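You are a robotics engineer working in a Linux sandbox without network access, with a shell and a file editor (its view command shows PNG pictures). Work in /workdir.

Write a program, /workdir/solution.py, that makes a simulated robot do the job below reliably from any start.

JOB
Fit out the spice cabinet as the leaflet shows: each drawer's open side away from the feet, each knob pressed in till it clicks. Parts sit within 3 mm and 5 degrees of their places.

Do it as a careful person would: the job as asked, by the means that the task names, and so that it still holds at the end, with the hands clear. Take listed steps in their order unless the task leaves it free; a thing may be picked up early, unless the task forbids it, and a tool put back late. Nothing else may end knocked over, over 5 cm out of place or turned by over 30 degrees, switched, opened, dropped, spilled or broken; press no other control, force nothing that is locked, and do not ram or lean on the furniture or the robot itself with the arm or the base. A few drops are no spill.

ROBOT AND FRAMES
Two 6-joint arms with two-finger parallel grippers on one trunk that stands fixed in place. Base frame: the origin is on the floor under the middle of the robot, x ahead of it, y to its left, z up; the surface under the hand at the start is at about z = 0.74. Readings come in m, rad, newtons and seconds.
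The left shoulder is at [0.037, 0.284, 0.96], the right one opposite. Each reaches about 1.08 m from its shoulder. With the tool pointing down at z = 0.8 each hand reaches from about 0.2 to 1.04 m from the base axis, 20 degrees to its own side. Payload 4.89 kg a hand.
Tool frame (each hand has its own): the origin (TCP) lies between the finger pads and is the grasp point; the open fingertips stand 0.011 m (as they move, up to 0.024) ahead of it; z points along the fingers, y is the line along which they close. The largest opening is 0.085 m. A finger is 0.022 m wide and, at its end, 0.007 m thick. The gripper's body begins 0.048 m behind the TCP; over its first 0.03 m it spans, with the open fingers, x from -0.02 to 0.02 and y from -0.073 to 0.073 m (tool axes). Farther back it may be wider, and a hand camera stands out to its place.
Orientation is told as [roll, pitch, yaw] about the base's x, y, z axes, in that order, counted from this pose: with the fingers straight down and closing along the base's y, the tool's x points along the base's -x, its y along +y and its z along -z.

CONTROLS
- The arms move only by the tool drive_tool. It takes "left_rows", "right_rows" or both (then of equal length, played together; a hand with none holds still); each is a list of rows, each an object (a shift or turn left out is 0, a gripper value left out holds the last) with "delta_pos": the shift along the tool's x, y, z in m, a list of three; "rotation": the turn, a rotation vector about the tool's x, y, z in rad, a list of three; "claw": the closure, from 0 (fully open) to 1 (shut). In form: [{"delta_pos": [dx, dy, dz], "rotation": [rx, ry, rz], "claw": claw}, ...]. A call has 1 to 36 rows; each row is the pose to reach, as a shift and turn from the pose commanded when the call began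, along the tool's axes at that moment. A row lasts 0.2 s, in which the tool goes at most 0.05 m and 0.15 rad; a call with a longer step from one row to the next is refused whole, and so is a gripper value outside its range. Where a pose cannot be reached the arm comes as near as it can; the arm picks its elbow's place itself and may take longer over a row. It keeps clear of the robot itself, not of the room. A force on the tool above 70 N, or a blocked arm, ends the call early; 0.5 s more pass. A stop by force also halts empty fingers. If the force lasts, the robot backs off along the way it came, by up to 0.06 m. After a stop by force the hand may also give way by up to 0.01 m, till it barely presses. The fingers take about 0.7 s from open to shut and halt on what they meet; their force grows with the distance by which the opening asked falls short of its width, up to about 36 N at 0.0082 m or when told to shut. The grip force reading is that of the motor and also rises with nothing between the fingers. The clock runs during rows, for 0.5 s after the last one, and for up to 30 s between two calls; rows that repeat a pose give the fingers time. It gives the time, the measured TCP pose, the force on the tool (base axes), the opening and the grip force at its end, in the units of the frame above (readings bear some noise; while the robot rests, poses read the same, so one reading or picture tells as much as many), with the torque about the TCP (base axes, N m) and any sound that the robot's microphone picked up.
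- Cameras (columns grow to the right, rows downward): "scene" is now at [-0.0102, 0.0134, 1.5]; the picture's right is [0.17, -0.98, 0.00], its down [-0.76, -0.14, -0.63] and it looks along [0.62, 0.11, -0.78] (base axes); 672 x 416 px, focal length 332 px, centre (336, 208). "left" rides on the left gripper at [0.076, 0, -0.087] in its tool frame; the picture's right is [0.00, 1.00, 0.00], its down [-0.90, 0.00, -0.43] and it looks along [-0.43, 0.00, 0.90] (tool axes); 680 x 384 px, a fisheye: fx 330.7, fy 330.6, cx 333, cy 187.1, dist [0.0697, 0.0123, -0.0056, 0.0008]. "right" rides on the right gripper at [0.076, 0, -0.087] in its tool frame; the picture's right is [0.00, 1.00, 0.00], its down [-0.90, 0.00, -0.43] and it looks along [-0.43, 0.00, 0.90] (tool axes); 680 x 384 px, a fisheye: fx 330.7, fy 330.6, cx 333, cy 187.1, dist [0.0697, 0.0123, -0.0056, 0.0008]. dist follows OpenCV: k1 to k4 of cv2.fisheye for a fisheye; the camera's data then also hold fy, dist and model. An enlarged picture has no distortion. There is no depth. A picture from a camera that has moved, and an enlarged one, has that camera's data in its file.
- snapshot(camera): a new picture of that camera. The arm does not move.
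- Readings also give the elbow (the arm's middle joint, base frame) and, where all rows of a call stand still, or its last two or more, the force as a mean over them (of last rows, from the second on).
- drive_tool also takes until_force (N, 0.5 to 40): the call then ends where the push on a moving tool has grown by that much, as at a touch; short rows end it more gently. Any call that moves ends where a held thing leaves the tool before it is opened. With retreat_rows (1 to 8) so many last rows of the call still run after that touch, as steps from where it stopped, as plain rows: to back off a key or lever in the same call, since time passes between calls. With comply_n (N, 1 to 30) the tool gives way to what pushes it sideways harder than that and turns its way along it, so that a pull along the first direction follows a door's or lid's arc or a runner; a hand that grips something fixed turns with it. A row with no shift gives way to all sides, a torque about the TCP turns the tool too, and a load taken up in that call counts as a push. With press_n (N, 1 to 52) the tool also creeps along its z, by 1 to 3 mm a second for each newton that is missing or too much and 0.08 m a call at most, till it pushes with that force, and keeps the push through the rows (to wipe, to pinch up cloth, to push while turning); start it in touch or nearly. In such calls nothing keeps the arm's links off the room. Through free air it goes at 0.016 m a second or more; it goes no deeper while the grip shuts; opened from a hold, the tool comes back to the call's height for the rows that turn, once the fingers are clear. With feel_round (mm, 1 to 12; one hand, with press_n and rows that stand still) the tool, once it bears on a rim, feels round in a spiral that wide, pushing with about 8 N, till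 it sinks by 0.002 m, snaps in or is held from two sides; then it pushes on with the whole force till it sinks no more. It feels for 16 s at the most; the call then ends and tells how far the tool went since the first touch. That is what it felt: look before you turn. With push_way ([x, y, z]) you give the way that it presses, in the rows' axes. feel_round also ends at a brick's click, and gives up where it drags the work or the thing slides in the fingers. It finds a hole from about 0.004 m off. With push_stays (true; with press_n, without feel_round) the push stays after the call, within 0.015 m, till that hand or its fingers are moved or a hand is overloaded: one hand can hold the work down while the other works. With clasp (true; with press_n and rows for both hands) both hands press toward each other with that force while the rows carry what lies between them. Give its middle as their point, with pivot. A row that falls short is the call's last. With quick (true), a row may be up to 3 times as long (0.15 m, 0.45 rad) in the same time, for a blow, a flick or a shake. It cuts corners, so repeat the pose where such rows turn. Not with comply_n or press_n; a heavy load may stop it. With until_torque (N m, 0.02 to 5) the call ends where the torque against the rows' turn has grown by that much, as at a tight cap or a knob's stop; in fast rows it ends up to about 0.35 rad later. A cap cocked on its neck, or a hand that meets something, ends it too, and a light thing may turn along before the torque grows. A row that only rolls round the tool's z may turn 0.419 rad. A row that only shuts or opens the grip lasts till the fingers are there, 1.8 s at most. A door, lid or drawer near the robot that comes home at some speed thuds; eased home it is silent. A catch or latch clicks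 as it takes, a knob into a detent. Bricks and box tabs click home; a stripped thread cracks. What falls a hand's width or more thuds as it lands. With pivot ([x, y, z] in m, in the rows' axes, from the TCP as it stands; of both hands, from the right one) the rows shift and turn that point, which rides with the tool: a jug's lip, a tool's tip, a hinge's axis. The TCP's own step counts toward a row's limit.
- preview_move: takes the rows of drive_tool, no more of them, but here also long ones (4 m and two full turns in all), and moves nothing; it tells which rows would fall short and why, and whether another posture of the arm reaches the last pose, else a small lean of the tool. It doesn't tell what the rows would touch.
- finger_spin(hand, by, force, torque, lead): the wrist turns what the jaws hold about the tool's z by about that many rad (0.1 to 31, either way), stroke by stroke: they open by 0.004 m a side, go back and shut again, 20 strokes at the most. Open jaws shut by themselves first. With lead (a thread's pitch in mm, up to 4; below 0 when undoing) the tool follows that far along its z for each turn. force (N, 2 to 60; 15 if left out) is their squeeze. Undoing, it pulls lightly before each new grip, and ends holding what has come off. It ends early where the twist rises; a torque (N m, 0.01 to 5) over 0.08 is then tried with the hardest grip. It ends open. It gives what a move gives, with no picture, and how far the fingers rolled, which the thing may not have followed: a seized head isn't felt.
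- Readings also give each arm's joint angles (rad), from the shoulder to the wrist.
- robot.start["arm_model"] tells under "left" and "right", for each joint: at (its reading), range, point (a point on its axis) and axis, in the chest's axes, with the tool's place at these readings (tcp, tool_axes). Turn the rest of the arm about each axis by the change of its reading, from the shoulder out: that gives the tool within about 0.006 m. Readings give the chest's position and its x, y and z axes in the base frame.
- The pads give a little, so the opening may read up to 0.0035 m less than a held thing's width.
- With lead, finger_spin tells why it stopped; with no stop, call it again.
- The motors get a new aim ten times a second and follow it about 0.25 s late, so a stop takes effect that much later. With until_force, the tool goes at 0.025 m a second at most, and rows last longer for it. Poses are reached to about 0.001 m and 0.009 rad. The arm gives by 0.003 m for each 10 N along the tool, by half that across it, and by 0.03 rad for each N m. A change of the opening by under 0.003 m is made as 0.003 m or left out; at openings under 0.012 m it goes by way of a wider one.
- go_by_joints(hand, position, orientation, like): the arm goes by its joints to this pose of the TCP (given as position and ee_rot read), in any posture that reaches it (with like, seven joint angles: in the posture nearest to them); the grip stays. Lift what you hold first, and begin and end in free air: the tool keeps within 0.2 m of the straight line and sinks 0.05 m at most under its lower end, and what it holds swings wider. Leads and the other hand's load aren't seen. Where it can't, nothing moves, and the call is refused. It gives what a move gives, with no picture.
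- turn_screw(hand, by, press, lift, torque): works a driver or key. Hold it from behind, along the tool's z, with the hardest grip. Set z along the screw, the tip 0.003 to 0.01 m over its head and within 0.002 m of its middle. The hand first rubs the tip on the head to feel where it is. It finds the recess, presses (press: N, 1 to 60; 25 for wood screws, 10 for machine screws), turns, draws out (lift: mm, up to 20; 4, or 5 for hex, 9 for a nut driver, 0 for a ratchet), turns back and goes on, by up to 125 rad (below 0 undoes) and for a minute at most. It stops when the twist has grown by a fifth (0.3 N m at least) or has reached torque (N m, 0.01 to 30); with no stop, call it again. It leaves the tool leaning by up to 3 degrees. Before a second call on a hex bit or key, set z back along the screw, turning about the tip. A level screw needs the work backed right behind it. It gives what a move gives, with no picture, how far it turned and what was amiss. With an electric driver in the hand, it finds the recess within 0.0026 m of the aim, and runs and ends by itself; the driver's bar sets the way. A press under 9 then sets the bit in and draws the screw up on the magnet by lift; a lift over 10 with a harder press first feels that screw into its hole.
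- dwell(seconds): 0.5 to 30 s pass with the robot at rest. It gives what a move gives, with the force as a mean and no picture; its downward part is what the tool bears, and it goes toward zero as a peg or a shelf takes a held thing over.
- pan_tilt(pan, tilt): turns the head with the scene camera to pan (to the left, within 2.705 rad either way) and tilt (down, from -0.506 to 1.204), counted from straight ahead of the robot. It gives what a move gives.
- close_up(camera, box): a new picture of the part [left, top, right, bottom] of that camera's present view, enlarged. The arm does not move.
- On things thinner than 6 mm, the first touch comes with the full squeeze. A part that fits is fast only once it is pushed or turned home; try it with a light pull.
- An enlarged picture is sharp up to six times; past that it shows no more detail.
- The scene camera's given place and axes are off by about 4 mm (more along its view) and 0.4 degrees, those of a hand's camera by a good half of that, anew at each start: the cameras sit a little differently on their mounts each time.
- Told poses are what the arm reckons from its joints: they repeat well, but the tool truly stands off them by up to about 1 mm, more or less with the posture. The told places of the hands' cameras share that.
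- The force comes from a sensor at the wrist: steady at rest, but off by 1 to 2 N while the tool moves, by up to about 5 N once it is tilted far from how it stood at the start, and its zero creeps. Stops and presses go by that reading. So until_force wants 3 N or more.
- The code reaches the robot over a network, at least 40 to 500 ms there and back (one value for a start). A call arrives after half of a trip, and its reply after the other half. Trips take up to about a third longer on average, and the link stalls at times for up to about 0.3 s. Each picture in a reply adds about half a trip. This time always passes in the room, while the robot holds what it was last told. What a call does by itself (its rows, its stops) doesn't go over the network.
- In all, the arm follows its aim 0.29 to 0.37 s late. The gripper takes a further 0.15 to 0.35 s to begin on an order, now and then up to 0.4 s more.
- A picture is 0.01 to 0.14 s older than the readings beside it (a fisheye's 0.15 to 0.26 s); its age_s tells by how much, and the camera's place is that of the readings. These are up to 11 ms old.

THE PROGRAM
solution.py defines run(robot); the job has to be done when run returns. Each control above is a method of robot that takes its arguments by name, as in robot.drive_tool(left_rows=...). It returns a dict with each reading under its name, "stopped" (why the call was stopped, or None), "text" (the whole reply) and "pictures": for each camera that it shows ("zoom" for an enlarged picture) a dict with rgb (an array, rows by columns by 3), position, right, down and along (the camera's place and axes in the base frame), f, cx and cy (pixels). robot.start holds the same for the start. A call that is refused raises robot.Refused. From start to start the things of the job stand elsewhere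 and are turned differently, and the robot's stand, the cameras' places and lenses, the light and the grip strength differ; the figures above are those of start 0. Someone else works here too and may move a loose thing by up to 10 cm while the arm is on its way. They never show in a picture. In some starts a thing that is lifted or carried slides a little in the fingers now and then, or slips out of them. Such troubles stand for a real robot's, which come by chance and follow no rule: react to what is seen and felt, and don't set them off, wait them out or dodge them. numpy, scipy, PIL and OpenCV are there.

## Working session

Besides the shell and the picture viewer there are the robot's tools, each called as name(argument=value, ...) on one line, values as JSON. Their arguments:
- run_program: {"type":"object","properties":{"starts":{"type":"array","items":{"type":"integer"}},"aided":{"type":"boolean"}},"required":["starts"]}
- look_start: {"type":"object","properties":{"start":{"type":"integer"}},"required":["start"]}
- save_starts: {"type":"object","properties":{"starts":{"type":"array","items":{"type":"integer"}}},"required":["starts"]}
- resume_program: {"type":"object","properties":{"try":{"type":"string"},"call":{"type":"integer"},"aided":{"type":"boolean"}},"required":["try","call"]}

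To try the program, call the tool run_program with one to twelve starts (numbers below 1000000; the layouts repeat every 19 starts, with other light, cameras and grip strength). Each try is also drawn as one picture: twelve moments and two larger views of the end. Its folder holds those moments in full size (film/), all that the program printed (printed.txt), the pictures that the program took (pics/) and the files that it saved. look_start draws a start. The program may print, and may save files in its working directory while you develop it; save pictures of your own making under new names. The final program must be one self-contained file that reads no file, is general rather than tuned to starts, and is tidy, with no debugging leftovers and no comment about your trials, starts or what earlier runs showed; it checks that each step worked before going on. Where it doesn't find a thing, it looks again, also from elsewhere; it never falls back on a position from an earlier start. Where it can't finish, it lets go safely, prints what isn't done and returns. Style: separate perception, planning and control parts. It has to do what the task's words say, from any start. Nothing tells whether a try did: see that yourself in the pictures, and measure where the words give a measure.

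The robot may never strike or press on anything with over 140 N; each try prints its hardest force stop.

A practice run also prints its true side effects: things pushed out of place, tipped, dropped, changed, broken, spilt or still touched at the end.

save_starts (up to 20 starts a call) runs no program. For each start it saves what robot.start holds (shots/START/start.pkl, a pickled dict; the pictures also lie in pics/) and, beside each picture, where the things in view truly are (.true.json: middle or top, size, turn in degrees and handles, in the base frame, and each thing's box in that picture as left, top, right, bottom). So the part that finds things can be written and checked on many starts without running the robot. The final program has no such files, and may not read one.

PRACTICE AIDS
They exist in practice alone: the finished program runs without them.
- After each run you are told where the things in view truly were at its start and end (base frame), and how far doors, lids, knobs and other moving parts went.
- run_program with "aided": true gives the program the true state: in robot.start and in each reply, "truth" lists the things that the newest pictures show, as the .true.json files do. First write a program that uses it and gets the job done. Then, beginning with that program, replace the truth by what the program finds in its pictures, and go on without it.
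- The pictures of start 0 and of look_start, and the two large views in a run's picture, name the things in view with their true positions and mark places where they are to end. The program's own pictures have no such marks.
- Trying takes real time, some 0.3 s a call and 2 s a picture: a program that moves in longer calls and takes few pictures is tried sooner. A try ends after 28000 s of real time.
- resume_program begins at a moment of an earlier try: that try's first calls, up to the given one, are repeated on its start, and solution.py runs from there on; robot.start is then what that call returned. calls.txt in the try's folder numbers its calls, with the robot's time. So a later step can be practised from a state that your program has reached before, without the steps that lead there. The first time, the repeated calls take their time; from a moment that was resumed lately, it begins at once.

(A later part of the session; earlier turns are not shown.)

View /workdir/runs/002_start1/pics/000_scene.png

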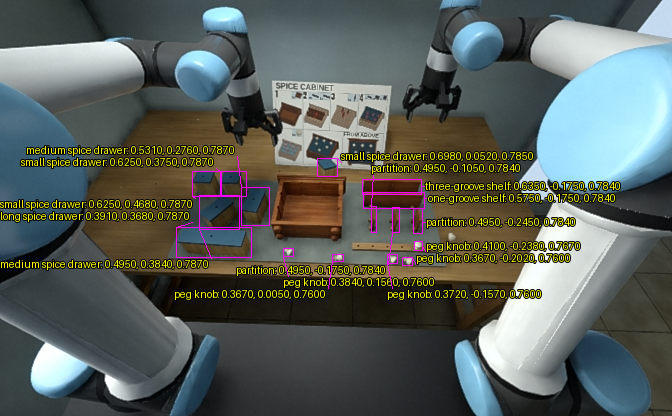

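```bash
cd /workdir; cat > solution.py <<'EOF'
import numpy as np, pickle
def run(robot):
    print({k:v for k,v in robot.start.items() if k=='truth'})
    out=[]
    for box in ([315,50,470,160],[320,55,400,115],[390,58,470,118],[315,105,395,160],[385,108,465,165],[300,150,420,260],[400,165,520,285],[180,135,335,265]):
        r=robot.close_up(camera='scene',box=box)
        print(r['text'])
        print({k:(v if k!='rgb' else v.shape) for k,v in r['pictures']['zoom'].items()})
EOF
python3 - <<'EOF'
import json,glob
for s in range(19):
    print('---',s)
    seen={}
    for c in ['scene','left','right']:
        t=json.load(open(f'/workdir/shots/{s}/pics/000_{c}.true.json'))
        for th in t['things']:
            seen[(th['name'],tuple(th['centre']))]=th
    for k,th in sorted(seen.items()):
        print(th['name'],th['centre'],th['size'],th['yaw'],th['tilt'],th['foot_top_z'], {a:b for a,b in th.items() if a not in('name','centre','size','yaw','tilt','foot_top_z','box')} or '')
EOF
```

```text
--- 0
long spice drawer [0.435, 0.386, 0.787] [0.188, 0.051, 0.077] 68.0 0 [0.749, 0.826] 
medium spice drawer [0.428, 0.221, 0.787] [0.093, 0.051, 0.077] 95.0 0 [0.749, 0.826] 
medium spice drawer [0.577, 0.299, 0.787] [0.093, 0.051, 0.077] 136.0 0 [0.749, 0.826] 
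one-groove shelf [0.625, -0.225, 0.784] [0.193, 0.01, 0.07] -90.0 0 [0.749, 0.819] 
partition [0.545, -0.295, 0.784] [0.006, 0.051, 0.07] -90.0 0 [0.749, 0.819] 
partition [0.545, -0.225, 0.784] [0.006, 0.051, 0.07] -90.0 0 [0.749, 0.819] 
partition [0.545, -0.155, 0.784] [0.006, 0.051, 0.07] -90.0 0 [0.749, 0.819] 
peg knob [0.421, -0.117, 0.76] [0.021, 0.021, 0.03] -84.0 93 [0.747, 0.772] 
peg knob [0.424, -0.004, 0.76] [0.021, 0.021, 0.03] 86.0 93 [0.747, 0.772] 
peg knob [0.486, -0.111, 0.76] [0.021, 0.021, 0.03] -41.0 93 [0.747, 0.772] 
peg knob [0.49, -0.246, 0.76] [0.021, 0.021, 0.03] -36.0 93 [0.747, 0.772] 
peg knob [0.545, -0.094, 0.76] [0.021, 0.021, 0.03] 175.0 93 [0.747, 0.772] 
small spice drawer [0.675, 0.325, 0.787] [0.061, 0.051, 0.077] -90.0 0 [0.749, 0.826] 
small spice drawer [0.675, 0.418, 0.787] [0.061, 0.051, 0.077] -90.0 0 [0.749, 0.826] 
small spice drawer [0.773, 0.214, 0.764] [0.061, 0.051, 0.077] 91.0 87 [0.737, 0.791] 
three-groove shelf [0.685, -0.225, 0.784] [0.193, 0.01, 0.07] -90.0 0 [0.749, 0.819] 
--- 1
long spice drawer [0.391, 0.368, 0.787] [0.188, 0.051, 0.077] -93.0 0 [0.749, 0.826] 
medium spice drawer [0.495, 0.384, 0.787] [0.093, 0.051, 0.077] -35.0 0 [0.749, 0.826] 
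medium spice drawer [0.531, 0.276, 0.787] [0.093, 0.051, 0.077] -8.0 0 [0.749, 0.826] 
one-groove shelf [0.575, -0.175, 0.784] [0.193, 0.01, 0.07] -90.0 0 [0.749, 0.819] 
partition [0.495, -0.245, 0.784] [0.006, 0.051, 0.07] -90.0 0 [0.749, 0.819] 
partition [0.495, -0.175, 0.784] [0.006, 0.051, 0.07] -90.0 0 [0.749, 0.819] 
partition [0.495, -0.105, 0.784] [0.006, 0.051, 0.07] -90.0 0 [0.749, 0.819] 
peg knob [0.367, -0.202, 0.76] [0.021, 0.021, 0.03] -46.0 93 [0.747, 0.772] 
peg knob [0.367, 0.005, 0.76] [0.021, 0.021, 0.03] -3.0 93 [0.747, 0.772] 
peg knob [0.372, -0.157, 0.76] [0.021, 0.021, 0.03] -60.0 93 [0.747, 0.772] 
peg knob [0.384, 0.156, 0.76] [0.021, 0.021, 0.03] -46.0 93 [0.747, 0.772] 
peg knob [0.41, -0.238, 0.767] [0.021, 0.021, 0.03] -90.0 0 [0.752, 0.782] 
small spice drawer [0.625, 0.375, 0.787] [0.061, 0.051, 0.077] -90.0 0 [0.749, 0.826] 
small spice drawer [0.625, 0.468, 0.787] [0.061, 0.051, 0.077] -90.0 0 [0.749, 0.826] 
small spice drawer [0.698, 0.052, 0.785] [0.061, 0.051, 0.077] -150.0 14 [0.739, 0.832] 
three-groove shelf [0.635, -0.175, 0.784] [0.193, 0.01, 0.07] -90.0 0 [0.749, 0.819] 
--- 2
long spice drawer [0.393, 0.32, 0.787] [0.188, 0.051, 0.077] -103.0 0 [0.749, 0.826] 
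medium spice drawer [0.525, 0.34, 0.787] [0.093, 0.051, 0.077] -90.0 0 [0.749, 0.826] 
medium spice drawer [0.532, 0.17, 0.787] [0.093, 0.051, 0.077] 171.0 0 [0.749, 0.826] 
one-groove shelf [0.575, -0.275, 0.784] [0.193, 0.01, 0.07] -90.0 0 [0.749, 0.819] 
partition [0.495, -0.345, 0.784] [0.006, 0.051, 0.07] -90.0 0 [0.749, 0.819] 
partition [0.495, -0.275, 0.784] [0.006, 0.051, 0.07] -90.0 0 [0.749, 0.819] 
partition [0.495, -0.205, 0.784] [0.006, 0.051, 0.07] -90.0 0 [0.749, 0.819] 
peg knob [0.36, -0.318, 0.76] [0.021, 0.021, 0.03] -40.0 93 [0.748, 0.771] 
peg knob [0.371, -0.166, 0.76] [0.021, 0.021, 0.03] 106.0 93 [0.748, 0.771] 
peg knob [0.372, -0.116, 0.76] [0.021, 0.021, 0.03] -40.0 93 [0.748, 0.771] 
peg knob [0.384, -0.255, 0.76] [0.021, 0.021, 0.03] -93.0 93 [0.748, 0.771] 
peg knob [0.397, 0.02, 0.76] [0.021, 0.021, 0.03] -162.0 93 [0.748, 0.771] 
small spice drawer [0.625, 0.275, 0.787] [0.061, 0.051, 0.077] -90.0 0 [0.749, 0.826] 
small spice drawer [0.625, 0.368, 0.787] [0.061, 0.051, 0.077] -90.0 0 [0.749, 0.826] 
small spice drawer [0.73, -0.049, 0.785] [0.061, 0.051, 0.077] 174.0 53 [0.737, 0.832] 
three-groove shelf [0.635, -0.275, 0.784] [0.193, 0.01, 0.07] -90.0 0 [0.749, 0.819] 
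--- 3
long spice drawer [0.525, 0.315, 0.787] [0.188, 0.051, 0.077] -90.0 0 [0.749, 0.826] 
medium spice drawer [0.625, 0.39, 0.787] [0.093, 0.051, 0.077] -90.0 0 [0.749, 0.826] 
medium spice drawer [0.636, 0.277, 0.787] [0.093, 0.051, 0.077] 127.0 0 [0.749, 0.826] 
one-groove shelf [0.675, -0.225, 0.784] [0.193, 0.01, 0.07] -90.0 0 [0.749, 0.819] 
partition [0.595, -0.295, 0.784] [0.006, 0.051, 0.07] -90.0 0 [0.749, 0.819] 
partition [0.595, -0.225, 0.784] [0.006, 0.051, 0.07] -90.0 0 [0.749, 0.819] 
partition [0.595, -0.155, 0.784] [0.006, 0.051, 0.07] -90.0 0 [0.749, 0.819] 
peg knob [0.476, -0.278, 0.76] [0.021, 0.021, 0.03] 38.0 93 [0.747, 0.772] 
peg knob [0.483, -0.086, 0.76] [0.021, 0.021, 0.03] -7.0 93 [0.747, 0.772] 
peg knob [0.539, -0.272, 0.758] [0.021, 0.021, 0.03] 21.0 76 [0.743, 0.773] 
peg knob [0.547, -0.092, 0.758] [0.021, 0.021, 0.03] 22.0 76 [0.743, 0.773] 
peg knob [0.654, -0.09, 0.76] [0.021, 0.021, 0.03] 52.0 93 [0.747, 0.772] 
small spice drawer [0.725, 0.325, 0.787] [0.061, 0.051, 0.077] -90.0 0 [0.749, 0.826] 
small spice drawer [0.725, 0.418, 0.787] [0.061, 0.051, 0.077] -90.0 0 [0.749, 0.826] 
small spice drawer [0.813, 0.194, 0.778] [0.061, 0.051, 0.077] -90.0 0 [0.74, 0.817] 
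three-groove shelf [0.735, -0.225, 0.784] [0.193, 0.01, 0.07] -90.0 0 [0.749, 0.819] 
--- 4
long spice drawer [0.479, 0.304, 0.787] [0.188, 0.051, 0.077] -103.0 0 [0.749, 0.826] 
medium spice drawer [0.611, 0.218, 0.787] [0.093, 0.051, 0.077] 47.0 0 [0.749, 0.826] 
medium spice drawer [0.625, 0.34, 0.787] [0.093, 0.051, 0.077] -90.0 0 [0.749, 0.826] 
one-groove shelf [0.675, -0.275, 0.784] [0.193, 0.01, 0.07] -90.0 0 [0.749, 0.819] 
partition [0.595, -0.345, 0.784] [0.006, 0.051, 0.07] -90.0 0 [0.749, 0.819] 
partition [0.595, -0.275, 0.784] [0.006, 0.051, 0.07] -90.0 0 [0.749, 0.819] 
partition [0.595, -0.205, 0.784] [0.006, 0.051, 0.07] -90.0 0 [0.749, 0.819] 
peg knob [0.465, -0.019, 0.76] [0.021, 0.021, 0.03] 52.0 93 [0.747, 0.772] 
peg knob [0.49, -0.174, 0.761] [0.021, 0.021, 0.03] -168.0 102 [0.748, 0.775] 
peg knob [0.538, -0.332, 0.76] [0.021, 0.021, 0.03] 23.0 93 [0.747, 0.772] 
peg knob [0.555, -0.16, 0.76] [0.021, 0.021, 0.03] 45.0 93 [0.747, 0.772] 
peg knob [0.606, -0.163, 0.76] [0.021, 0.021, 0.03] 11.0 93 [0.747, 0.772] 
small spice drawer [0.725, 0.275, 0.787] [0.061, 0.051, 0.077] -90.0 0 [0.749, 0.826] 
small spice drawer [0.725, 0.368, 0.787] [0.061, 0.051, 0.077] -90.0 0 [0.749, 0.826] 
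small spice drawer [0.808, 0.078, 0.784] [0.061, 0.051, 0.077] -164.0 15 [0.739, 0.829] 
three-groove shelf [0.735, -0.275, 0.784] [0.193, 0.01, 0.07] -90.0 0 [0.749, 0.819] 
--- 5
long spice drawer [0.375, 0.265, 0.787] [0.188, 0.051, 0.077] -90.0 0 [0.749, 0.826] 
medium spice drawer [0.475, 0.21, 0.787] [0.093, 0.051, 0.077] -90.0 0 [0.749, 0.826] 
medium spice drawer [0.475, 0.34, 0.787] [0.093, 0.051, 0.077] -90.0 0 [0.749, 0.826] 
one-groove shelf [0.525, -0.275, 0.784] [0.193, 0.01, 0.07] -90.0 0 [0.749, 0.819] 
partition [0.445, -0.345, 0.784] [0.006, 0.051, 0.07] -90.0 0 [0.749, 0.819] 
partition [0.445, -0.275, 0.784] [0.006, 0.051, 0.07] -90.0 0 [0.749, 0.819] 
partition [0.445, -0.205, 0.784] [0.006, 0.051, 0.07] -90.0 0 [0.749, 0.819] 
peg knob [0.336, -0.098, 0.76] [0.021, 0.021, 0.03] 72.0 93 [0.748, 0.771] 
peg knob [0.389, -0.334, 0.76] [0.021, 0.021, 0.03] 4.0 93 [0.748, 0.771] 
peg knob [0.408, -0.237, 0.76] [0.021, 0.021, 0.03] 97.0 93 [0.748, 0.771] 
peg knob [0.442, -0.152, 0.76] [0.021, 0.021, 0.03] 152.0 93 [0.748, 0.771] 
peg knob [0.492, -0.158, 0.76] [0.021, 0.021, 0.03] -114.0 93 [0.748, 0.771] 
small spice drawer [0.575, 0.275, 0.787] [0.061, 0.051, 0.077] -90.0 0 [0.749, 0.826] 
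small spice drawer [0.575, 0.368, 0.787] [0.061, 0.051, 0.077] -90.0 0 [0.749, 0.826] 
small spice drawer [0.667, 0.07, 0.778] [0.061, 0.051, 0.077] -95.0 0 [0.74, 0.817] 
three-groove shelf [0.585, -0.275, 0.784] [0.193, 0.01, 0.07] -90.0 0 [0.749, 0.819] 
--- 6
long spice drawer [0.423, 0.168, 0.787] [0.188, 0.051, 0.077] -85.0 0 [0.749, 0.826] 
medium spice drawer [0.425, 0.324, 0.787] [0.093, 0.051, 0.077] -92.0 0 [0.749, 0.826] 
medium spice drawer [0.551, 0.204, 0.787] [0.093, 0.051, 0.077] 167.0 0 [0.749, 0.826] 
one-groove shelf [0.625, -0.275, 0.784] [0.193, 0.01, 0.07] -90.0 0 [0.749, 0.819] 
partition [0.545, -0.345, 0.784] [0.006, 0.051, 0.07] -90.0 0 [0.749, 0.819] 
partition [0.545, -0.275, 0.784] [0.006, 0.051, 0.07] -90.0 0 [0.749, 0.819] 
partition [0.545, -0.205, 0.784] [0.006, 0.051, 0.07] -90.0 0 [0.749, 0.819] 
peg knob [0.412, -0.236, 0.76] [0.021, 0.021, 0.03] 78.0 93 [0.747, 0.772] 
peg knob [0.439, -0.169, 0.76] [0.021, 0.021, 0.03] 64.0 93 [0.747, 0.772] 
peg knob [0.489, -0.223, 0.76] [0.021, 0.021, 0.03] 127.0 93 [0.747, 0.772] 
peg knob [0.572, -0.143, 0.76] [0.021, 0.021, 0.03] 20.0 93 [0.747, 0.772] 
peg knob [0.726, -0.269, 0.76] [0.021, 0.021, 0.03] 30.0 93 [0.747, 0.772] 
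small spice drawer [0.635, 0.372, 0.787] [0.061, 0.051, 0.077] -2.0 0 [0.749, 0.826] 
small spice drawer [0.649, 0.278, 0.787] [0.061, 0.051, 0.077] -109.0 0 [0.749, 0.826] 
small spice drawer [0.77, 0.057, 0.781] [0.061, 0.051, 0.077] -64.0 49 [0.736, 0.825] 
three-groove shelf [0.685, -0.275, 0.784] [0.193, 0.01, 0.07] -90.0 0 [0.749, 0.819] 
--- 7
long spice drawer [0.472, 0.245, 0.787] [0.188, 0.051, 0.077] 93.0 0 [0.749, 0.826] 
medium spice drawer [0.625, 0.26, 0.787] [0.093, 0.051, 0.077] -90.0 0 [0.749, 0.826] 
medium spice drawer [0.625, 0.39, 0.787] [0.093, 0.051, 0.077] -90.0 0 [0.749, 0.826] 
one-groove shelf [0.675, -0.225, 0.784] [0.193, 0.01, 0.07] -90.0 0 [0.749, 0.819] 
partition [0.595, -0.295, 0.784] [0.006, 0.051, 0.07] -90.0 0 [0.749, 0.819] 
partition [0.595, -0.225, 0.784] [0.006, 0.051, 0.07] -90.0 0 [0.749, 0.819] 
partition [0.595, -0.155, 0.784] [0.006, 0.051, 0.07] -90.0 0 [0.749, 0.819] 
peg knob [0.479, -0.151, 0.76] [0.021, 0.021, 0.03] 11.0 93 [0.748, 0.771] 
peg knob [0.492, -0.009, 0.76] [0.021, 0.021, 0.03] 49.0 93 [0.748, 0.771] 
peg knob [0.577, -0.196, 0.76] [0.021, 0.021, 0.03] -105.0 93 [0.748, 0.771] 
peg knob [0.597, -0.105, 0.76] [0.021, 0.021, 0.03] -29.0 93 [0.748, 0.771] 
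peg knob [0.672, -0.1, 0.76] [0.021, 0.021, 0.03] -56.0 93 [0.748, 0.771] 
small spice drawer [0.695, 0.42, 0.787] [0.061, 0.051, 0.077] 101.0 0 [0.749, 0.826] 
small spice drawer [0.725, 0.325, 0.787] [0.061, 0.051, 0.077] -90.0 0 [0.749, 0.826] 
small spice drawer [0.786, 0.034, 0.787] [0.061, 0.051, 0.077] -118.0 0 [0.749, 0.826] 
three-groove shelf [0.735, -0.225, 0.784] [0.193, 0.01, 0.07] -90.0 0 [0.749, 0.819] 
--- 8
long spice drawer [0.483, 0.254, 0.787] [0.188, 0.051, 0.077] -90.0 0 [0.749, 0.826] 
medium spice drawer [0.625, 0.39, 0.787] [0.093, 0.051, 0.077] -90.0 0 [0.749, 0.826] 
medium spice drawer [0.632, 0.241, 0.787] [0.093, 0.051, 0.077] 31.0 0 [0.749, 0.826] 
one-groove shelf [0.675, -0.225, 0.784] [0.193, 0.01, 0.07] -90.0 0 [0.749, 0.819] 
partition [0.595, -0.295, 0.784] [0.006, 0.051, 0.07] -90.0 0 [0.749, 0.819] 
partition [0.595, -0.225, 0.784] [0.006, 0.051, 0.07] -90.0 0 [0.749, 0.819] 
partition [0.595, -0.155, 0.784] [0.006, 0.051, 0.07] -90.0 0 [0.749, 0.819] 
peg knob [0.466, -0.104, 0.76] [0.021, 0.021, 0.03] 9.0 93 [0.748, 0.771] 
peg knob [0.487, -0.224, 0.76] [0.021, 0.021, 0.03] 81.0 93 [0.748, 0.771] 
peg knob [0.489, -0.025, 0.76] [0.021, 0.021, 0.03] 32.0 93 [0.748, 0.771] 
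peg knob [0.51, -0.288, 0.767] [0.021, 0.021, 0.03] -90.0 0 [0.752, 0.782] 
peg knob [0.588, -0.183, 0.76] [0.021, 0.021, 0.03] -12.0 93 [0.748, 0.771] 
small spice drawer [0.698, 0.426, 0.787] [0.061, 0.051, 0.077] 110.0 0 [0.749, 0.826] 
small spice drawer [0.725, 0.325, 0.787] [0.061, 0.051, 0.077] -90.0 0 [0.749, 0.826] 
small spice drawer [0.78, 0.125, 0.787] [0.061, 0.051, 0.077] -77.0 0 [0.749, 0.826] 
three-groove shelf [0.735, -0.225, 0.784] [0.193, 0.01, 0.07] -90.0 0 [0.749, 0.819] 
--- 9
long spice drawer [0.336, 0.443, 0.787] [0.188, 0.051, 0.077] 61.0 0 [0.749, 0.826] 
medium spice drawer [0.475, 0.36, 0.787] [0.093, 0.051, 0.077] -90.0 0 [0.749, 0.826] 
medium spice drawer [0.475, 0.49, 0.787] [0.093, 0.051, 0.077] -90.0 0 [0.749, 0.826] 
one-groove shelf [0.525, -0.125, 0.784] [0.193, 0.01, 0.07] -90.0 0 [0.749, 0.819] 
partition [0.445, -0.195, 0.784] [0.006, 0.051, 0.07] -90.0 0 [0.749, 0.819] 
partition [0.445, -0.125, 0.784] [0.006, 0.051, 0.07] -90.0 0 [0.749, 0.819] 
partition [0.445, -0.055, 0.784] [0.006, 0.051, 0.07] -90.0 0 [0.749, 0.819] 
peg knob [0.316, -0.166, 0.76] [0.021, 0.021, 0.03] -54.0 93 [0.748, 0.771] 
peg knob [0.331, 0.081, 0.76] [0.021, 0.021, 0.03] 38.0 93 [0.748, 0.771] 
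peg knob [0.339, 0.182, 0.76] [0.021, 0.021, 0.03] -2.0 93 [0.748, 0.771] 
peg knob [0.385, -0.048, 0.76] [0.021, 0.021, 0.03] -97.0 93 [0.748, 0.771] 
peg knob [0.434, -0.089, 0.76] [0.021, 0.021, 0.03] -13.0 93 [0.748, 0.771] 
small spice drawer [0.547, 0.417, 0.787] [0.061, 0.051, 0.077] 107.0 0 [0.749, 0.826] 
small spice drawer [0.575, 0.518, 0.787] [0.061, 0.051, 0.077] -90.0 0 [0.749, 0.826] 
small spice drawer [0.675, 0.24, 0.769] [0.061, 0.051, 0.077] -178.0 88 [0.738, 0.801] 
three-groove shelf [0.585, -0.125, 0.784] [0.193, 0.01, 0.07] -90.0 0 [0.749, 0.819] 
--- 10
long spice drawer [0.458, 0.283, 0.787] [0.188, 0.051, 0.077] 93.0 0 [0.749, 0.826] 
medium spice drawer [0.378, 0.278, 0.787] [0.093, 0.051, 0.077] 104.0 0 [0.749, 0.826] 
medium spice drawer [0.525, 0.29, 0.787] [0.093, 0.051, 0.077] -90.0 0 [0.749, 0.826] 
one-groove shelf [0.575, -0.325, 0.784] [0.193, 0.01, 0.07] -90.0 0 [0.749, 0.819] 
partition [0.495, -0.395, 0.784] [0.006, 0.051, 0.07] -90.0 0 [0.749, 0.819] 
partition [0.495, -0.325, 0.784] [0.006, 0.051, 0.07] -90.0 0 [0.749, 0.819] 
partition [0.495, -0.255, 0.784] [0.006, 0.051, 0.07] -90.0 0 [0.749, 0.819] 
peg knob [0.364, -0.34, 0.76] [0.021, 0.021, 0.03] 11.0 93 [0.748, 0.771] 
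peg knob [0.386, -0.154, 0.76] [0.021, 0.021, 0.03] -168.0 93 [0.748, 0.771] 
peg knob [0.41, -0.388, 0.767] [0.021, 0.021, 0.03] -90.0 0 [0.752, 0.782] 
peg knob [0.438, -0.337, 0.76] [0.021, 0.021, 0.03] -128.0 93 [0.748, 0.771] 
peg knob [0.468, -0.224, 0.76] [0.021, 0.021, 0.03] 118.0 93 [0.748, 0.771] 
small spice drawer [0.606, 0.233, 0.787] [0.061, 0.051, 0.077] -81.0 0 [0.749, 0.826] 
small spice drawer [0.625, 0.318, 0.787] [0.061, 0.051, 0.077] -90.0 0 [0.749, 0.826] 
small spice drawer [0.724, -0.085, 0.78] [0.061, 0.051, 0.077] -72.0 51 [0.736, 0.824] 
three-groove shelf [0.635, -0.325, 0.784] [0.193, 0.01, 0.07] -90.0 0 [0.749, 0.819] 
--- 11
long spice drawer [0.367, 0.13, 0.787] [0.188, 0.051, 0.077] 80.0 0 [0.749, 0.826] 
medium spice drawer [0.515, 0.327, 0.787] [0.093, 0.051, 0.077] -163.0 0 [0.749, 0.826] 
medium spice drawer [0.564, 0.19, 0.787] [0.093, 0.051, 0.077] 15.0 0 [0.749, 0.826] 
one-groove shelf [0.575, -0.275, 0.784] [0.193, 0.01, 0.07] -90.0 0 [0.749, 0.819] 
partition [0.495, -0.345, 0.784] [0.006, 0.051, 0.07] -90.0 0 [0.749, 0.819] 
partition [0.495, -0.275, 0.784] [0.006, 0.051, 0.07] -90.0 0 [0.749, 0.819] 
partition [0.495, -0.205, 0.784] [0.006, 0.051, 0.07] -90.0 0 [0.749, 0.819] 
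peg knob [0.365, -0.305, 0.76] [0.021, 0.021, 0.03] -44.0 93 [0.748, 0.771] 
peg knob [0.372, -0.155, 0.76] [0.021, 0.021, 0.03] -147.0 93 [0.748, 0.771] 
peg knob [0.372, -0.095, 0.76] [0.021, 0.021, 0.03] -161.0 93 [0.748, 0.771] 
peg knob [0.437, -0.29, 0.76] [0.021, 0.021, 0.03] 65.0 93 [0.748, 0.771] 
peg knob [0.45, -0.238, 0.76] [0.021, 0.021, 0.03] -59.0 93 [0.748, 0.771] 
small spice drawer [0.625, 0.275, 0.787] [0.061, 0.051, 0.077] -90.0 0 [0.749, 0.826] 
small spice drawer [0.625, 0.368, 0.787] [0.061, 0.051, 0.077] -90.0 0 [0.749, 0.826] 
small spice drawer [0.686, 0.183, 0.787] [0.061, 0.051, 0.077] -103.0 0 [0.749, 0.826] 
three-groove shelf [0.635, -0.275, 0.784] [0.193, 0.01, 0.07] -90.0 0 [0.749, 0.819] 
--- 12
long spice drawer [0.494, 0.354, 0.787] [0.188, 0.051, 0.077] 63.0 0 [0.749, 0.826] 
medium spice drawer [0.541, 0.211, 0.787] [0.093, 0.051, 0.077] -177.0 0 [0.749, 0.826] 
medium spice drawer [0.625, 0.39, 0.787] [0.093, 0.051, 0.077] -90.0 0 [0.749, 0.826] 
one-groove shelf [0.675, -0.225, 0.784] [0.193, 0.01, 0.07] -90.0 0 [0.749, 0.819] 
partition [0.595, -0.295, 0.784] [0.006, 0.051, 0.07] -90.0 0 [0.749, 0.819] 
partition [0.595, -0.225, 0.784] [0.006, 0.051, 0.07] -90.0 0 [0.749, 0.819] 
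partition [0.595, -0.155, 0.784] [0.006, 0.051, 0.07] -90.0 0 [0.749, 0.819] 
peg knob [0.47, -0.032, 0.76] [0.021, 0.021, 0.03] 15.0 93 [0.747, 0.772] 
peg knob [0.48, 0.076, 0.76] [0.021, 0.021, 0.03] 1.0 93 [0.747, 0.772] 
peg knob [0.482, -0.221, 0.76] [0.021, 0.021, 0.03] -12.0 93 [0.747, 0.772] 
peg knob [0.607, -0.188, 0.76] [0.021, 0.021, 0.03] -109.0 93 [0.748, 0.772] 
peg knob [0.644, -0.118, 0.76] [0.021, 0.021, 0.03] 9.0 93 [0.747, 0.772] 
small spice drawer [0.725, 0.325, 0.787] [0.061, 0.051, 0.077] -90.0 0 [0.749, 0.826] 
small spice drawer [0.725, 0.418, 0.787] [0.061, 0.051, 0.077] -90.0 0 [0.749, 0.826] 
small spice drawer [0.803, 0.048, 0.784] [0.061, 0.051, 0.077] 11.0 13 [0.739, 0.83] 
three-groove shelf [0.735, -0.225, 0.784] [0.193, 0.01, 0.07] -90.0 0 [0.749, 0.819] 
--- 13
long spice drawer [0.425, 0.365, 0.787] [0.188, 0.051, 0.077] -90.0 0 [0.749, 0.826] 
medium spice drawer [0.525, 0.31, 0.787] [0.093, 0.051, 0.077] -90.0 0 [0.749, 0.826] 
medium spice drawer [0.525, 0.44, 0.787] [0.093, 0.051, 0.077] -90.0 0 [0.749, 0.826] 
one-groove shelf [0.575, -0.175, 0.784] [0.193, 0.01, 0.07] -90.0 0 [0.749, 0.819] 
partition [0.495, -0.245, 0.784] [0.006, 0.051, 0.07] -90.0 0 [0.749, 0.819] 
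partition [0.495, -0.175, 0.784] [0.006, 0.051, 0.07] -90.0 0 [0.749, 0.819] 
partition [0.495, -0.105, 0.784] [0.006, 0.051, 0.07] -90.0 0 [0.749, 0.819] 
peg knob [0.36, 0.022, 0.76] [0.021, 0.021, 0.03] -34.0 93 [0.747, 0.772] 
peg knob [0.371, 0.148, 0.76] [0.021, 0.021, 0.03] 56.0 93 [0.747, 0.772] 
peg knob [0.399, -0.024, 0.758] [0.021, 0.021, 0.03] 96.0 76 [0.741, 0.775] 
peg knob [0.41, -0.193, 0.767] [0.021, 0.021, 0.03] -90.0 0 [0.752, 0.782] 
peg knob [0.516, -0.055, 0.76] [0.021, 0.021, 0.03] -41.0 93 [0.747, 0.772] 
small spice drawer [0.625, 0.282, 0.787] [0.061, 0.051, 0.077] -90.0 0 [0.749, 0.826] 
small spice drawer [0.625, 0.375, 0.787] [0.061, 0.051, 0.077] -90.0 0 [0.749, 0.826] 
small spice drawer [0.625, 0.468, 0.787] [0.061, 0.051, 0.077] -90.0 0 [0.749, 0.826] 
three-groove shelf [0.635, -0.175, 0.784] [0.193, 0.01, 0.07] -90.0 0 [0.749, 0.819] 
--- 14
long spice drawer [0.373, 0.354, 0.787] [0.188, 0.051, 0.077] 98.0 0 [0.749, 0.826] 
medium spice drawer [0.504, 0.377, 0.787] [0.093, 0.051, 0.077] -78.0 0 [0.749, 0.826] 
medium spice drawer [0.525, 0.26, 0.787] [0.093, 0.051, 0.077] -90.0 0 [0.749, 0.826] 
one-groove shelf [0.575, -0.225, 0.784] [0.193, 0.01, 0.07] -90.0 0 [0.749, 0.819] 
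partition [0.495, -0.295, 0.784] [0.006, 0.051, 0.07] -90.0 0 [0.749, 0.819] 
partition [0.495, -0.225, 0.784] [0.006, 0.051, 0.07] -90.0 0 [0.749, 0.819] 
partition [0.495, -0.155, 0.784] [0.006, 0.051, 0.07] -90.0 0 [0.749, 0.819] 
peg knob [0.365, -0.029, 0.76] [0.021, 0.021, 0.03] -42.0 93 [0.747, 0.772] 
peg knob [0.37, -0.081, 0.76] [0.021, 0.021, 0.03] -38.0 93 [0.747, 0.772] 
peg knob [0.377, -0.201, 0.76] [0.021, 0.021, 0.03] 44.0 93 [0.747, 0.772] 
peg knob [0.468, -0.198, 0.76] [0.021, 0.021, 0.03] -15.0 93 [0.747, 0.772] 
peg knob [0.492, -0.12, 0.76] [0.021, 0.021, 0.03] 125.0 93 [0.747, 0.772] 
small spice drawer [0.625, 0.325, 0.787] [0.061, 0.051, 0.077] -90.0 0 [0.749, 0.826] 
small spice drawer [0.625, 0.418, 0.787] [0.061, 0.051, 0.077] -90.0 0 [0.749, 0.826] 
small spice drawer [0.708, 0.231, 0.785] [0.061, 0.051, 0.077] -34.0 18 [0.739, 0.831] 
three-groove shelf [0.635, -0.225, 0.784] [0.193, 0.01, 0.07] -90.0 0 [0.749, 0.819] 
--- 15
long spice drawer [0.48, 0.345, 0.787] [0.188, 0.051, 0.077] 106.0 0 [0.749, 0.826] 
medium spice drawer [0.575, 0.26, 0.787] [0.093, 0.051, 0.077] -90.0 0 [0.749, 0.826] 
medium spice drawer [0.575, 0.39, 0.787] [0.093, 0.051, 0.077] -90.0 0 [0.749, 0.826] 
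one-groove shelf [0.625, -0.225, 0.784] [0.193, 0.01, 0.07] -90.0 0 [0.749, 0.819] 
partition [0.545, -0.295, 0.784] [0.006, 0.051, 0.07] -90.0 0 [0.749, 0.819] 
partition [0.545, -0.225, 0.784] [0.006, 0.051, 0.07] -90.0 0 [0.749, 0.819] 
partition [0.545, -0.155, 0.784] [0.006, 0.051, 0.07] -90.0 0 [0.749, 0.819] 
peg knob [0.417, -0.281, 0.76] [0.021, 0.021, 0.03] 107.0 93 [0.747, 0.772] 
peg knob [0.424, -0.027, 0.76] [0.021, 0.021, 0.03] -64.0 93 [0.747, 0.772] 
peg knob [0.489, -0.163, 0.76] [0.021, 0.021, 0.03] -15.0 93 [0.747, 0.772] 
peg knob [0.6, -0.101, 0.76] [0.021, 0.021, 0.03] 44.0 93 [0.747, 0.772] 
peg knob [0.719, -0.228, 0.76] [0.021, 0.021, 0.03] -44.0 93 [0.747, 0.772] 
small spice drawer [0.675, 0.325, 0.787] [0.061, 0.051, 0.077] -90.0 0 [0.749, 0.826] 
small spice drawer [0.675, 0.418, 0.787] [0.061, 0.051, 0.077] -90.0 0 [0.749, 0.826] 
small spice drawer [0.759, 0.264, 0.784] [0.061, 0.051, 0.077] -32.0 10 [0.739, 0.829] 
three-groove shelf [0.685, -0.225, 0.784] [0.193, 0.01, 0.07] -90.0 0 [0.749, 0.819] 
--- 16
long spice drawer [0.362, 0.239, 0.787] [0.188, 0.051, 0.077] 82.0 0 [0.749, 0.826] 
medium spice drawer [0.483, 0.275, 0.787] [0.093, 0.051, 0.077] -31.0 0 [0.749, 0.826] 
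medium spice drawer [0.535, 0.157, 0.787] [0.093, 0.051, 0.077] -74.0 0 [0.749, 0.826] 
one-groove shelf [0.575, -0.325, 0.784] [0.193, 0.01, 0.07] -90.0 0 [0.749, 0.819] 
partition [0.495, -0.395, 0.784] [0.006, 0.051, 0.07] -90.0 0 [0.749, 0.819] 
partition [0.495, -0.325, 0.784] [0.006, 0.051, 0.07] -90.0 0 [0.749, 0.819] 
partition [0.495, -0.255, 0.784] [0.006, 0.051, 0.07] -90.0 0 [0.749, 0.819] 
peg knob [0.367, -0.109, 0.76] [0.021, 0.021, 0.03] 78.0 93 [0.747, 0.772] 
peg knob [0.368, -0.272, 0.76] [0.021, 0.021, 0.03] -83.0 93 [0.747, 0.772] 
peg knob [0.373, -0.326, 0.76] [0.021, 0.021, 0.03] 110.0 93 [0.747, 0.772] 
peg knob [0.391, -0.068, 0.76] [0.021, 0.021, 0.03] -27.0 93 [0.747, 0.772] 
peg knob [0.437, -0.302, 0.76] [0.021, 0.021, 0.03] 61.0 93 [0.747, 0.772] 
small spice drawer [0.625, 0.225, 0.787] [0.061, 0.051, 0.077] -90.0 0 [0.749, 0.826] 
small spice drawer [0.625, 0.318, 0.787] [0.061, 0.051, 0.077] -90.0 0 [0.749, 0.826] 
small spice drawer [0.719, 0.211, 0.783] [0.061, 0.051, 0.077] 168.0 10 [0.739, 0.826] 
three-groove shelf [0.635, -0.325, 0.784] [0.193, 0.01, 0.07] -90.0 0 [0.749, 0.819] 
--- 17
long spice drawer [0.42, 0.25, 0.787] [0.188, 0.051, 0.077] 93.0 0 [0.749, 0.826] 
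medium spice drawer [0.563, 0.276, 0.787] [0.093, 0.051, 0.077] -179.0 0 [0.749, 0.826] 
medium spice drawer [0.588, 0.374, 0.787] [0.093, 0.051, 0.077] 2.0 0 [0.749, 0.826] 
one-groove shelf [0.625, -0.225, 0.784] [0.193, 0.01, 0.07] -90.0 0 [0.749, 0.819] 
partition [0.545, -0.295, 0.784] [0.006, 0.051, 0.07] -90.0 0 [0.749, 0.819] 
partition [0.545, -0.225, 0.784] [0.006, 0.051, 0.07] -90.0 0 [0.749, 0.819] 
partition [0.545, -0.155, 0.784] [0.006, 0.051, 0.07] -90.0 0 [0.749, 0.819] 
peg knob [0.418, -0.262, 0.76] [0.021, 0.021, 0.03] 89.0 93 [0.747, 0.772] 
peg knob [0.424, 0.059, 0.76] [0.021, 0.021, 0.03] 79.0 93 [0.747, 0.772] 
peg knob [0.486, -0.247, 0.76] [0.021, 0.021, 0.03] -36.0 93 [0.747, 0.772] 
peg knob [0.532, -0.122, 0.76] [0.021, 0.021, 0.03] -22.0 93 [0.747, 0.772] 
peg knob [0.612, -0.098, 0.76] [0.021, 0.021, 0.03] 105.0 93 [0.747, 0.772] 
small spice drawer [0.675, 0.325, 0.787] [0.061, 0.051, 0.077] -90.0 0 [0.749, 0.826] 
small spice drawer [0.675, 0.418, 0.787] [0.061, 0.051, 0.077] -90.0 0 [0.749, 0.826] 
small spice drawer [0.759, 0.098, 0.784] [0.061, 0.051, 0.077] 166.0 11 [0.739, 0.828] 
three-groove shelf [0.685, -0.225, 0.784] [0.193, 0.01, 0.07] -90.0 0 [0.749, 0.819] 
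--- 18
long spice drawer [0.543, 0.359, 0.787] [0.188, 0.051, 0.077] 86.0 0 [0.749, 0.826] 
medium spice drawer [0.625, 0.31, 0.787] [0.093, 0.051, 0.077] -90.0 0 [0.749, 0.826] 
medium spice drawer [0.625, 0.44, 0.787] [0.093, 0.051, 0.077] -90.0 0 [0.749, 0.826] 
one-groove shelf [0.675, -0.175, 0.784] [0.193, 0.01, 0.07] -90.0 0 [0.749, 0.819] 
partition [0.595, -0.245, 0.784] [0.006, 0.051, 0.07] -90.0 0 [0.749, 0.819] 
partition [0.595, -0.175, 0.784] [0.006, 0.051, 0.07] -90.0 0 [0.749, 0.819] 
partition [0.595, -0.105, 0.784] [0.006, 0.051, 0.07] -90.0 0 [0.749, 0.819] 
peg knob [0.46, -0.237, 0.76] [0.021, 0.021, 0.03] -69.0 93 [0.748, 0.771] 
peg knob [0.471, -0.114, 0.76] [0.021, 0.021, 0.03] 26.0 93 [0.748, 0.771] 
peg knob [0.483, -0.01, 0.76] [0.021, 0.021, 0.03] 178.0 93 [0.748, 0.771] 
peg knob [0.537, -0.08, 0.76] [0.021, 0.021, 0.03] 138.0 93 [0.748, 0.771] 
peg knob [0.592, -0.138, 0.76] [0.021, 0.021, 0.03] 96.0 93 [0.748, 0.771] 
small spice drawer [0.694, 0.492, 0.787] [0.061, 0.051, 0.077] -79.0 0 [0.749, 0.826] 
small spice drawer [0.725, 0.375, 0.787] [0.061, 0.051, 0.077] -90.0 0 [0.749, 0.826] 
small spice drawer [0.822, 0.028, 0.785] [0.061, 0.051, 0.077] -16.0 49 [0.737, 0.834] 
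three-groove shelf [0.735, -0.175, 0.784] [0.193, 0.01, 0.07] -90.0 0 [0.749, 0.819] 
```

run_program(starts=[0], aided=true)

```text
start 0: the program ran to its end; ended at 2 s after 8 calls; force stops 0; side effects: none; picture: runs/003_start0/film.png
truly, at the start (base frame, m): three-groove shelf middle [0.685, -0.225, 0.784], turned -90.0 degrees; one-groove shelf middle [0.625, -0.225, 0.784], turned -90.0 degrees; partition middle [0.545, -0.155, 0.784], turned -90.0 degrees; partition middle [0.545, -0.225, 0.784], turned -90.0 degrees; partition middle [0.545, -0.295, 0.784], turned -90.0 degrees; small spice drawer middle [0.675, 0.418, 0.787], turned -90.0 degrees; small spice drawer middle [0.675, 0.325, 0.787], turned -90.0 degrees; small spice drawer middle [0.773, 0.214, 0.764], turned 91.0 degrees; medium spice drawer middle [0.577, 0.299, 0.787], turned 136.0 degrees; medium spice drawer middle [0.428, 0.221, 0.787], turned 95.0 degrees; long spice drawer middle [0.435, 0.386, 0.787], turned 68.0 degrees; peg knob middle [0.421, -0.117, 0.76], turned -84.0 degrees; peg knob middle [0.424, -0.004, 0.76], turned 86.0 degrees; peg knob middle [0.49, -0.246, 0.76], turned -36.0 degrees; peg knob middle [0.486, -0.111, 0.76], turned -41.0 degrees; peg knob middle [0.545, -0.094, 0.76], turned 175.0 degrees
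truly, at the end (base frame, m): three-groove shelf middle [0.685, -0.225, 0.784], turned -90.0 degrees; one-groove shelf middle [0.625, -0.225, 0.784], turned -90.0 degrees; partition middle [0.545, -0.155, 0.784], turned -90.0 degrees; partition middle [0.545, -0.225, 0.784], turned -90.0 degrees; partition middle [0.545, -0.295, 0.784], turned -90.0 degrees; small spice drawer middle [0.675, 0.418, 0.787], turned -90.0 degrees; small spice drawer middle [0.675, 0.325, 0.787], turned -90.0 degrees; small spice drawer middle [0.773, 0.214, 0.764], turned 91.0 degrees; medium spice drawer middle [0.577, 0.299, 0.787], turned 136.0 degrees; medium spice drawer middle [0.428, 0.221, 0.787], turned 95.0 degrees; long spice drawer middle [0.435, 0.386, 0.787], turned 68.0 degrees; peg knob middle [0.421, -0.117, 0.76], turned -84.0 degrees; peg knob middle [0.424, -0.004, 0.76], turned 86.0 degrees; peg knob middle [0.49, -0.246, 0.76], turned -36.0 degrees; peg knob middle [0.486, -0.111, 0.76], turned -41.0 degrees; peg knob middle [0.545, -0.094, 0.76], turned 175.0 degrees
5.0, 'tilt': 93, 'foot_top_z': [0.747, 0.772]}]}
3.78 times; it has an f, cx and cy of its own
{'position': array([-0.0102,  0.0134,  1.5   ]), 'right': array([ 0.1738, -0.9848,  0.    ]), 'down': array([-0.7639, -0.1348, -0.631 ]), 'along': array([ 0.6214,  0.1097, -0.7757]), 'f': 1257.1, 'cx': 122.3, 'cy': 597.5, 'age_s': 0.024, 'rgb': (416, 672, 3)}
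6.93 times; it has an f, cx and cy of its own
{'position': array([-0.0102,  0.0134,  1.5   ]), 'right': array([ 0.1738, -0.9848,  0.    ]), 'down': array([-0.7639, -0.1348, -0.631 ]), 'along': array([ 0.6214,  0.1097, -0.7757]), 'f': 2304.7, 'cx': 169.6, 'cy': 1060.8, 'age_s': 0.017, 'rgb': (416, 672, 3)}
6.93 times; it has an f, cx and cy of its own
{'position': array([-0.0102,  0.0134,  1.5   ]), 'right': array([ 0.1738, -0.9848,  0.    ]), 'down': array([-0.7639, -0.1348, -0.631 ]), 'along': array([ 0.6214,  0.1097, -0.7757]), 'f': 2304.7, 'cx': -315.7, 'cy': 1040.0, 'age_s': 0.033, 'rgb': (416, 672, 3)}
7.56 times; it has an f, cx and cy of its own
{'position': array([-0.0102,  0.0134,  1.5   ]), 'right': array([ 0.1738, -0.9848,  0.    ]), 'down': array([-0.7639, -0.1348, -0.631 ]), 'along': array([ 0.6214,  0.1097, -0.7757]), 'f': 2514.2, 'cx': 192.3, 'cy': 779.1, 'age_s': 0.04, 'rgb': (416, 672, 3)}
7.30 times; it has an f, cx and cy of its own
{'position': array([-0.0102,  0.0134,  1.5   ]), 'right': array([ 0.1738, -0.9848,  0.    ]), 'down': array([-0.7639, -0.1348, -0.631 ]), 'along': array([ 0.6214,  0.1097, -0.7757]), 'f': 2426.0, 'cx': -313.5, 'cy': 729.8, 'age_s': 0.033, 'rgb': (416, 672, 3)}
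3.78 times; it has an f, cx and cy of its own
{'position': array([-0.0102,  0.0134,  1.5   ]), 'right': array([ 0.1738, -0.9848,  0.    ]), 'down': array([-0.7639, -0.1348, -0.631 ]), 'along': array([ 0.6214,  0.1097, -0.7757]), 'f': 1257.1, 'cx': 245.2, 'cy': 219.3, 'age_s': 0.046, 'rgb': (416, 672, 3)}
3.47 times; it has an f, cx and cy of its own
{'position': array([-0.0102,  0.0134,  1.5   ]), 'right': array([ 0.1738, -0.9848,  0.    ]), 'down': array([-0.7639, -0.1348, -0.631 ]), 'along': array([ 0.6214,  0.1097, -0.7757]), 'f': 1152.4, 'cx': -93.9, 'cy': 149.1, 'age_s': 0.039, 'rgb': (416, 672, 3)}
3.20 times; it has an f, cx and cy of its own
{'position': array([-0.0102,  0.0134,  1.5   ]), 'right': array([ 0.1738, -0.9848,  0.    ]), 'down': array([-0.7639, -0.1348, -0.631 ]), 'along': array([ 0.6214,  0.1097, -0.7757]), 'f': 1063.7, 'cx': 587.2, 'cy': 233.6, 'age_s': 0.045, 'rgb': (416, 672, 3)}
```

```bash
cd /workdir; ls -R runs/003_start0; cat runs/003_start0/calls.txt; cat runs/003_start0/printed.txt | head -c 1500; python3 -c "import numpy, scipy, cv2, PIL; print(numpy.__version__, scipy.__version__, cv2.__version__, PIL.__version__)"; python3 -c "import matplotlib" ; python3 -c "import mujoco"; python3 -c "import torch"; python3 -c "import sklearn"; python3 -c "import numba"; which gcc g++ cc
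```

```text
runs/003_start0:
calls.txt
film
film.png
pics
printed.txt
solution.py

runs/003_start0/film:
00_0s.png
01_0s.png
02_0s.png
03_0s.png
04_0s.png
05_0s.png
06_2s.png
07_2s.png
08_2s.png
09_2s.png
10_2s.png
11_2s.png

runs/003_start0/pics:
000_left.json
000_left.png
000_right.json
000_right.png
000_scene.json
000_scene.png
001_zoom.json
001_zoom.png
002_zoom.json
002_zoom.png
003_zoom.json
003_zoom.png
004_zoom.json
004_zoom.png
005_zoom.json
005_zoom.png
006_zoom.json
006_zoom.png
007_zoom.json
007_zoom.png
008_zoom.json
008_zoom.png
1 0.1 s close_up
2 0.4 s close_up
3 0.6 s close_up
4 0.9 s close_up
5 1.1 s close_up
6 1.4 s close_up
7 1.7 s close_up
8 1.9 s close_up
{'truth': [{'name': 'three-groove shelf', 'centre': [0.685, -0.225, 0.784], 'size': [0.193, 0.01, 0.07], 'yaw': -90.0, 'tilt': 0, 'foot_top_z': [0.749, 0.819]}, {'name': 'one-groove shelf', 'centre': [0.625, -0.225, 0.784], 'size': [0.193, 0.01, 0.07], 'yaw': -90.0, 'tilt': 0, 'foot_top_z': [0.749, 0.819]}, {'name': 'partition', 'centre': [0.545, -0.155, 0.784], 'size': [0.006, 0.051, 0.07], 'yaw': -90.0, 'tilt': 0, 'foot_top_z': [0.749, 0.819]}, {'name': 'partition', 'centre': [0.545, -0.225, 0.784], 'size': [0.006, 0.051, 0.07], 'yaw': -90.0, 'tilt': 0, 'foot_top_z': [0.749, 0.819]}, {'name': 'partition', 'centre': [0.545, -0.295, 0.784], 'size': [0.006, 0.051, 0.07], 'yaw': -90.0, 'tilt': 0, 'foot_top_z': [0.749, 0.819]}, {'name': 'small spice drawer', 'centre': [0.675, 0.418, 0.787], 'size': [0.061, 0.051, 0.077], 'yaw': -90.0, 'tilt': 0, 'foot_top_z': [0.749, 0.826]}, {'name': 'small spice drawer', 'centre': [0.675, 0.325, 0.787], 'size': [0.061, 0.051, 0.077], 'yaw': -90.0, 'tilt': 0, 'foot_top_z': [0.749, 0.826]}, {'name': 'small spice drawer', 'centre': [0.773, 0.214, 0.764], 'size': [0.061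, 0.051, 0.077], 'yaw': 91.0, 'tilt': 87, 'foot_top_z': [0.737, 0.791]}, {'name': 'medium spice drawer', 'centre': [0.577, 0.299, 0.787], 'size': [0.093, 0.051, 0.077], 'yaw': 136.0, 'tilt': 0, 'foot_top_z': [0.749, 0.826]}, {'name': 'medium spice drawer', 'centre': [0.428, 0.221, 0.787], 'size': [0.093, 0.051, 0.077], 'yaw': 95.0, 'tilt': 0, 'foot_top_z': [0.749, 0.826]}, {'name': 2.3.5 1.16.1 4.12.0 12.3.0Traceback (most recent call last):
  File "<string>", line 1, in <module>
    import matplotlib
ModuleNotFoundError: No module named 'matplotlib'
Traceback (most recent call last):
  File "<string>", line 1, in <module>
    import torch
ModuleNotFoundError: No module named 'torch'
Traceback (most recent call last):
  File "<string>", line 1, in <module>
    import sklearn
ModuleNotFoundError: No module named 'sklearn'
Traceback (most recent call last):
  File "<string>", line 1, in <module>
    import numba
ModuleNotFoundError: No module named 'numba'
which: no gcc in (/usr/local/sbin:/usr/local/bin:/usr/sbin:/usr/bin:/sbin:/bin)
which: no g++ in (/usr/local/sbin:/usr/local/bin:/usr/sbin:/usr/bin:/sbin:/bin)
which: no cc in (/usr/local/sbin:/usr/local/bin:/usr/sbin:/usr/bin:/sbin:/bin)
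```

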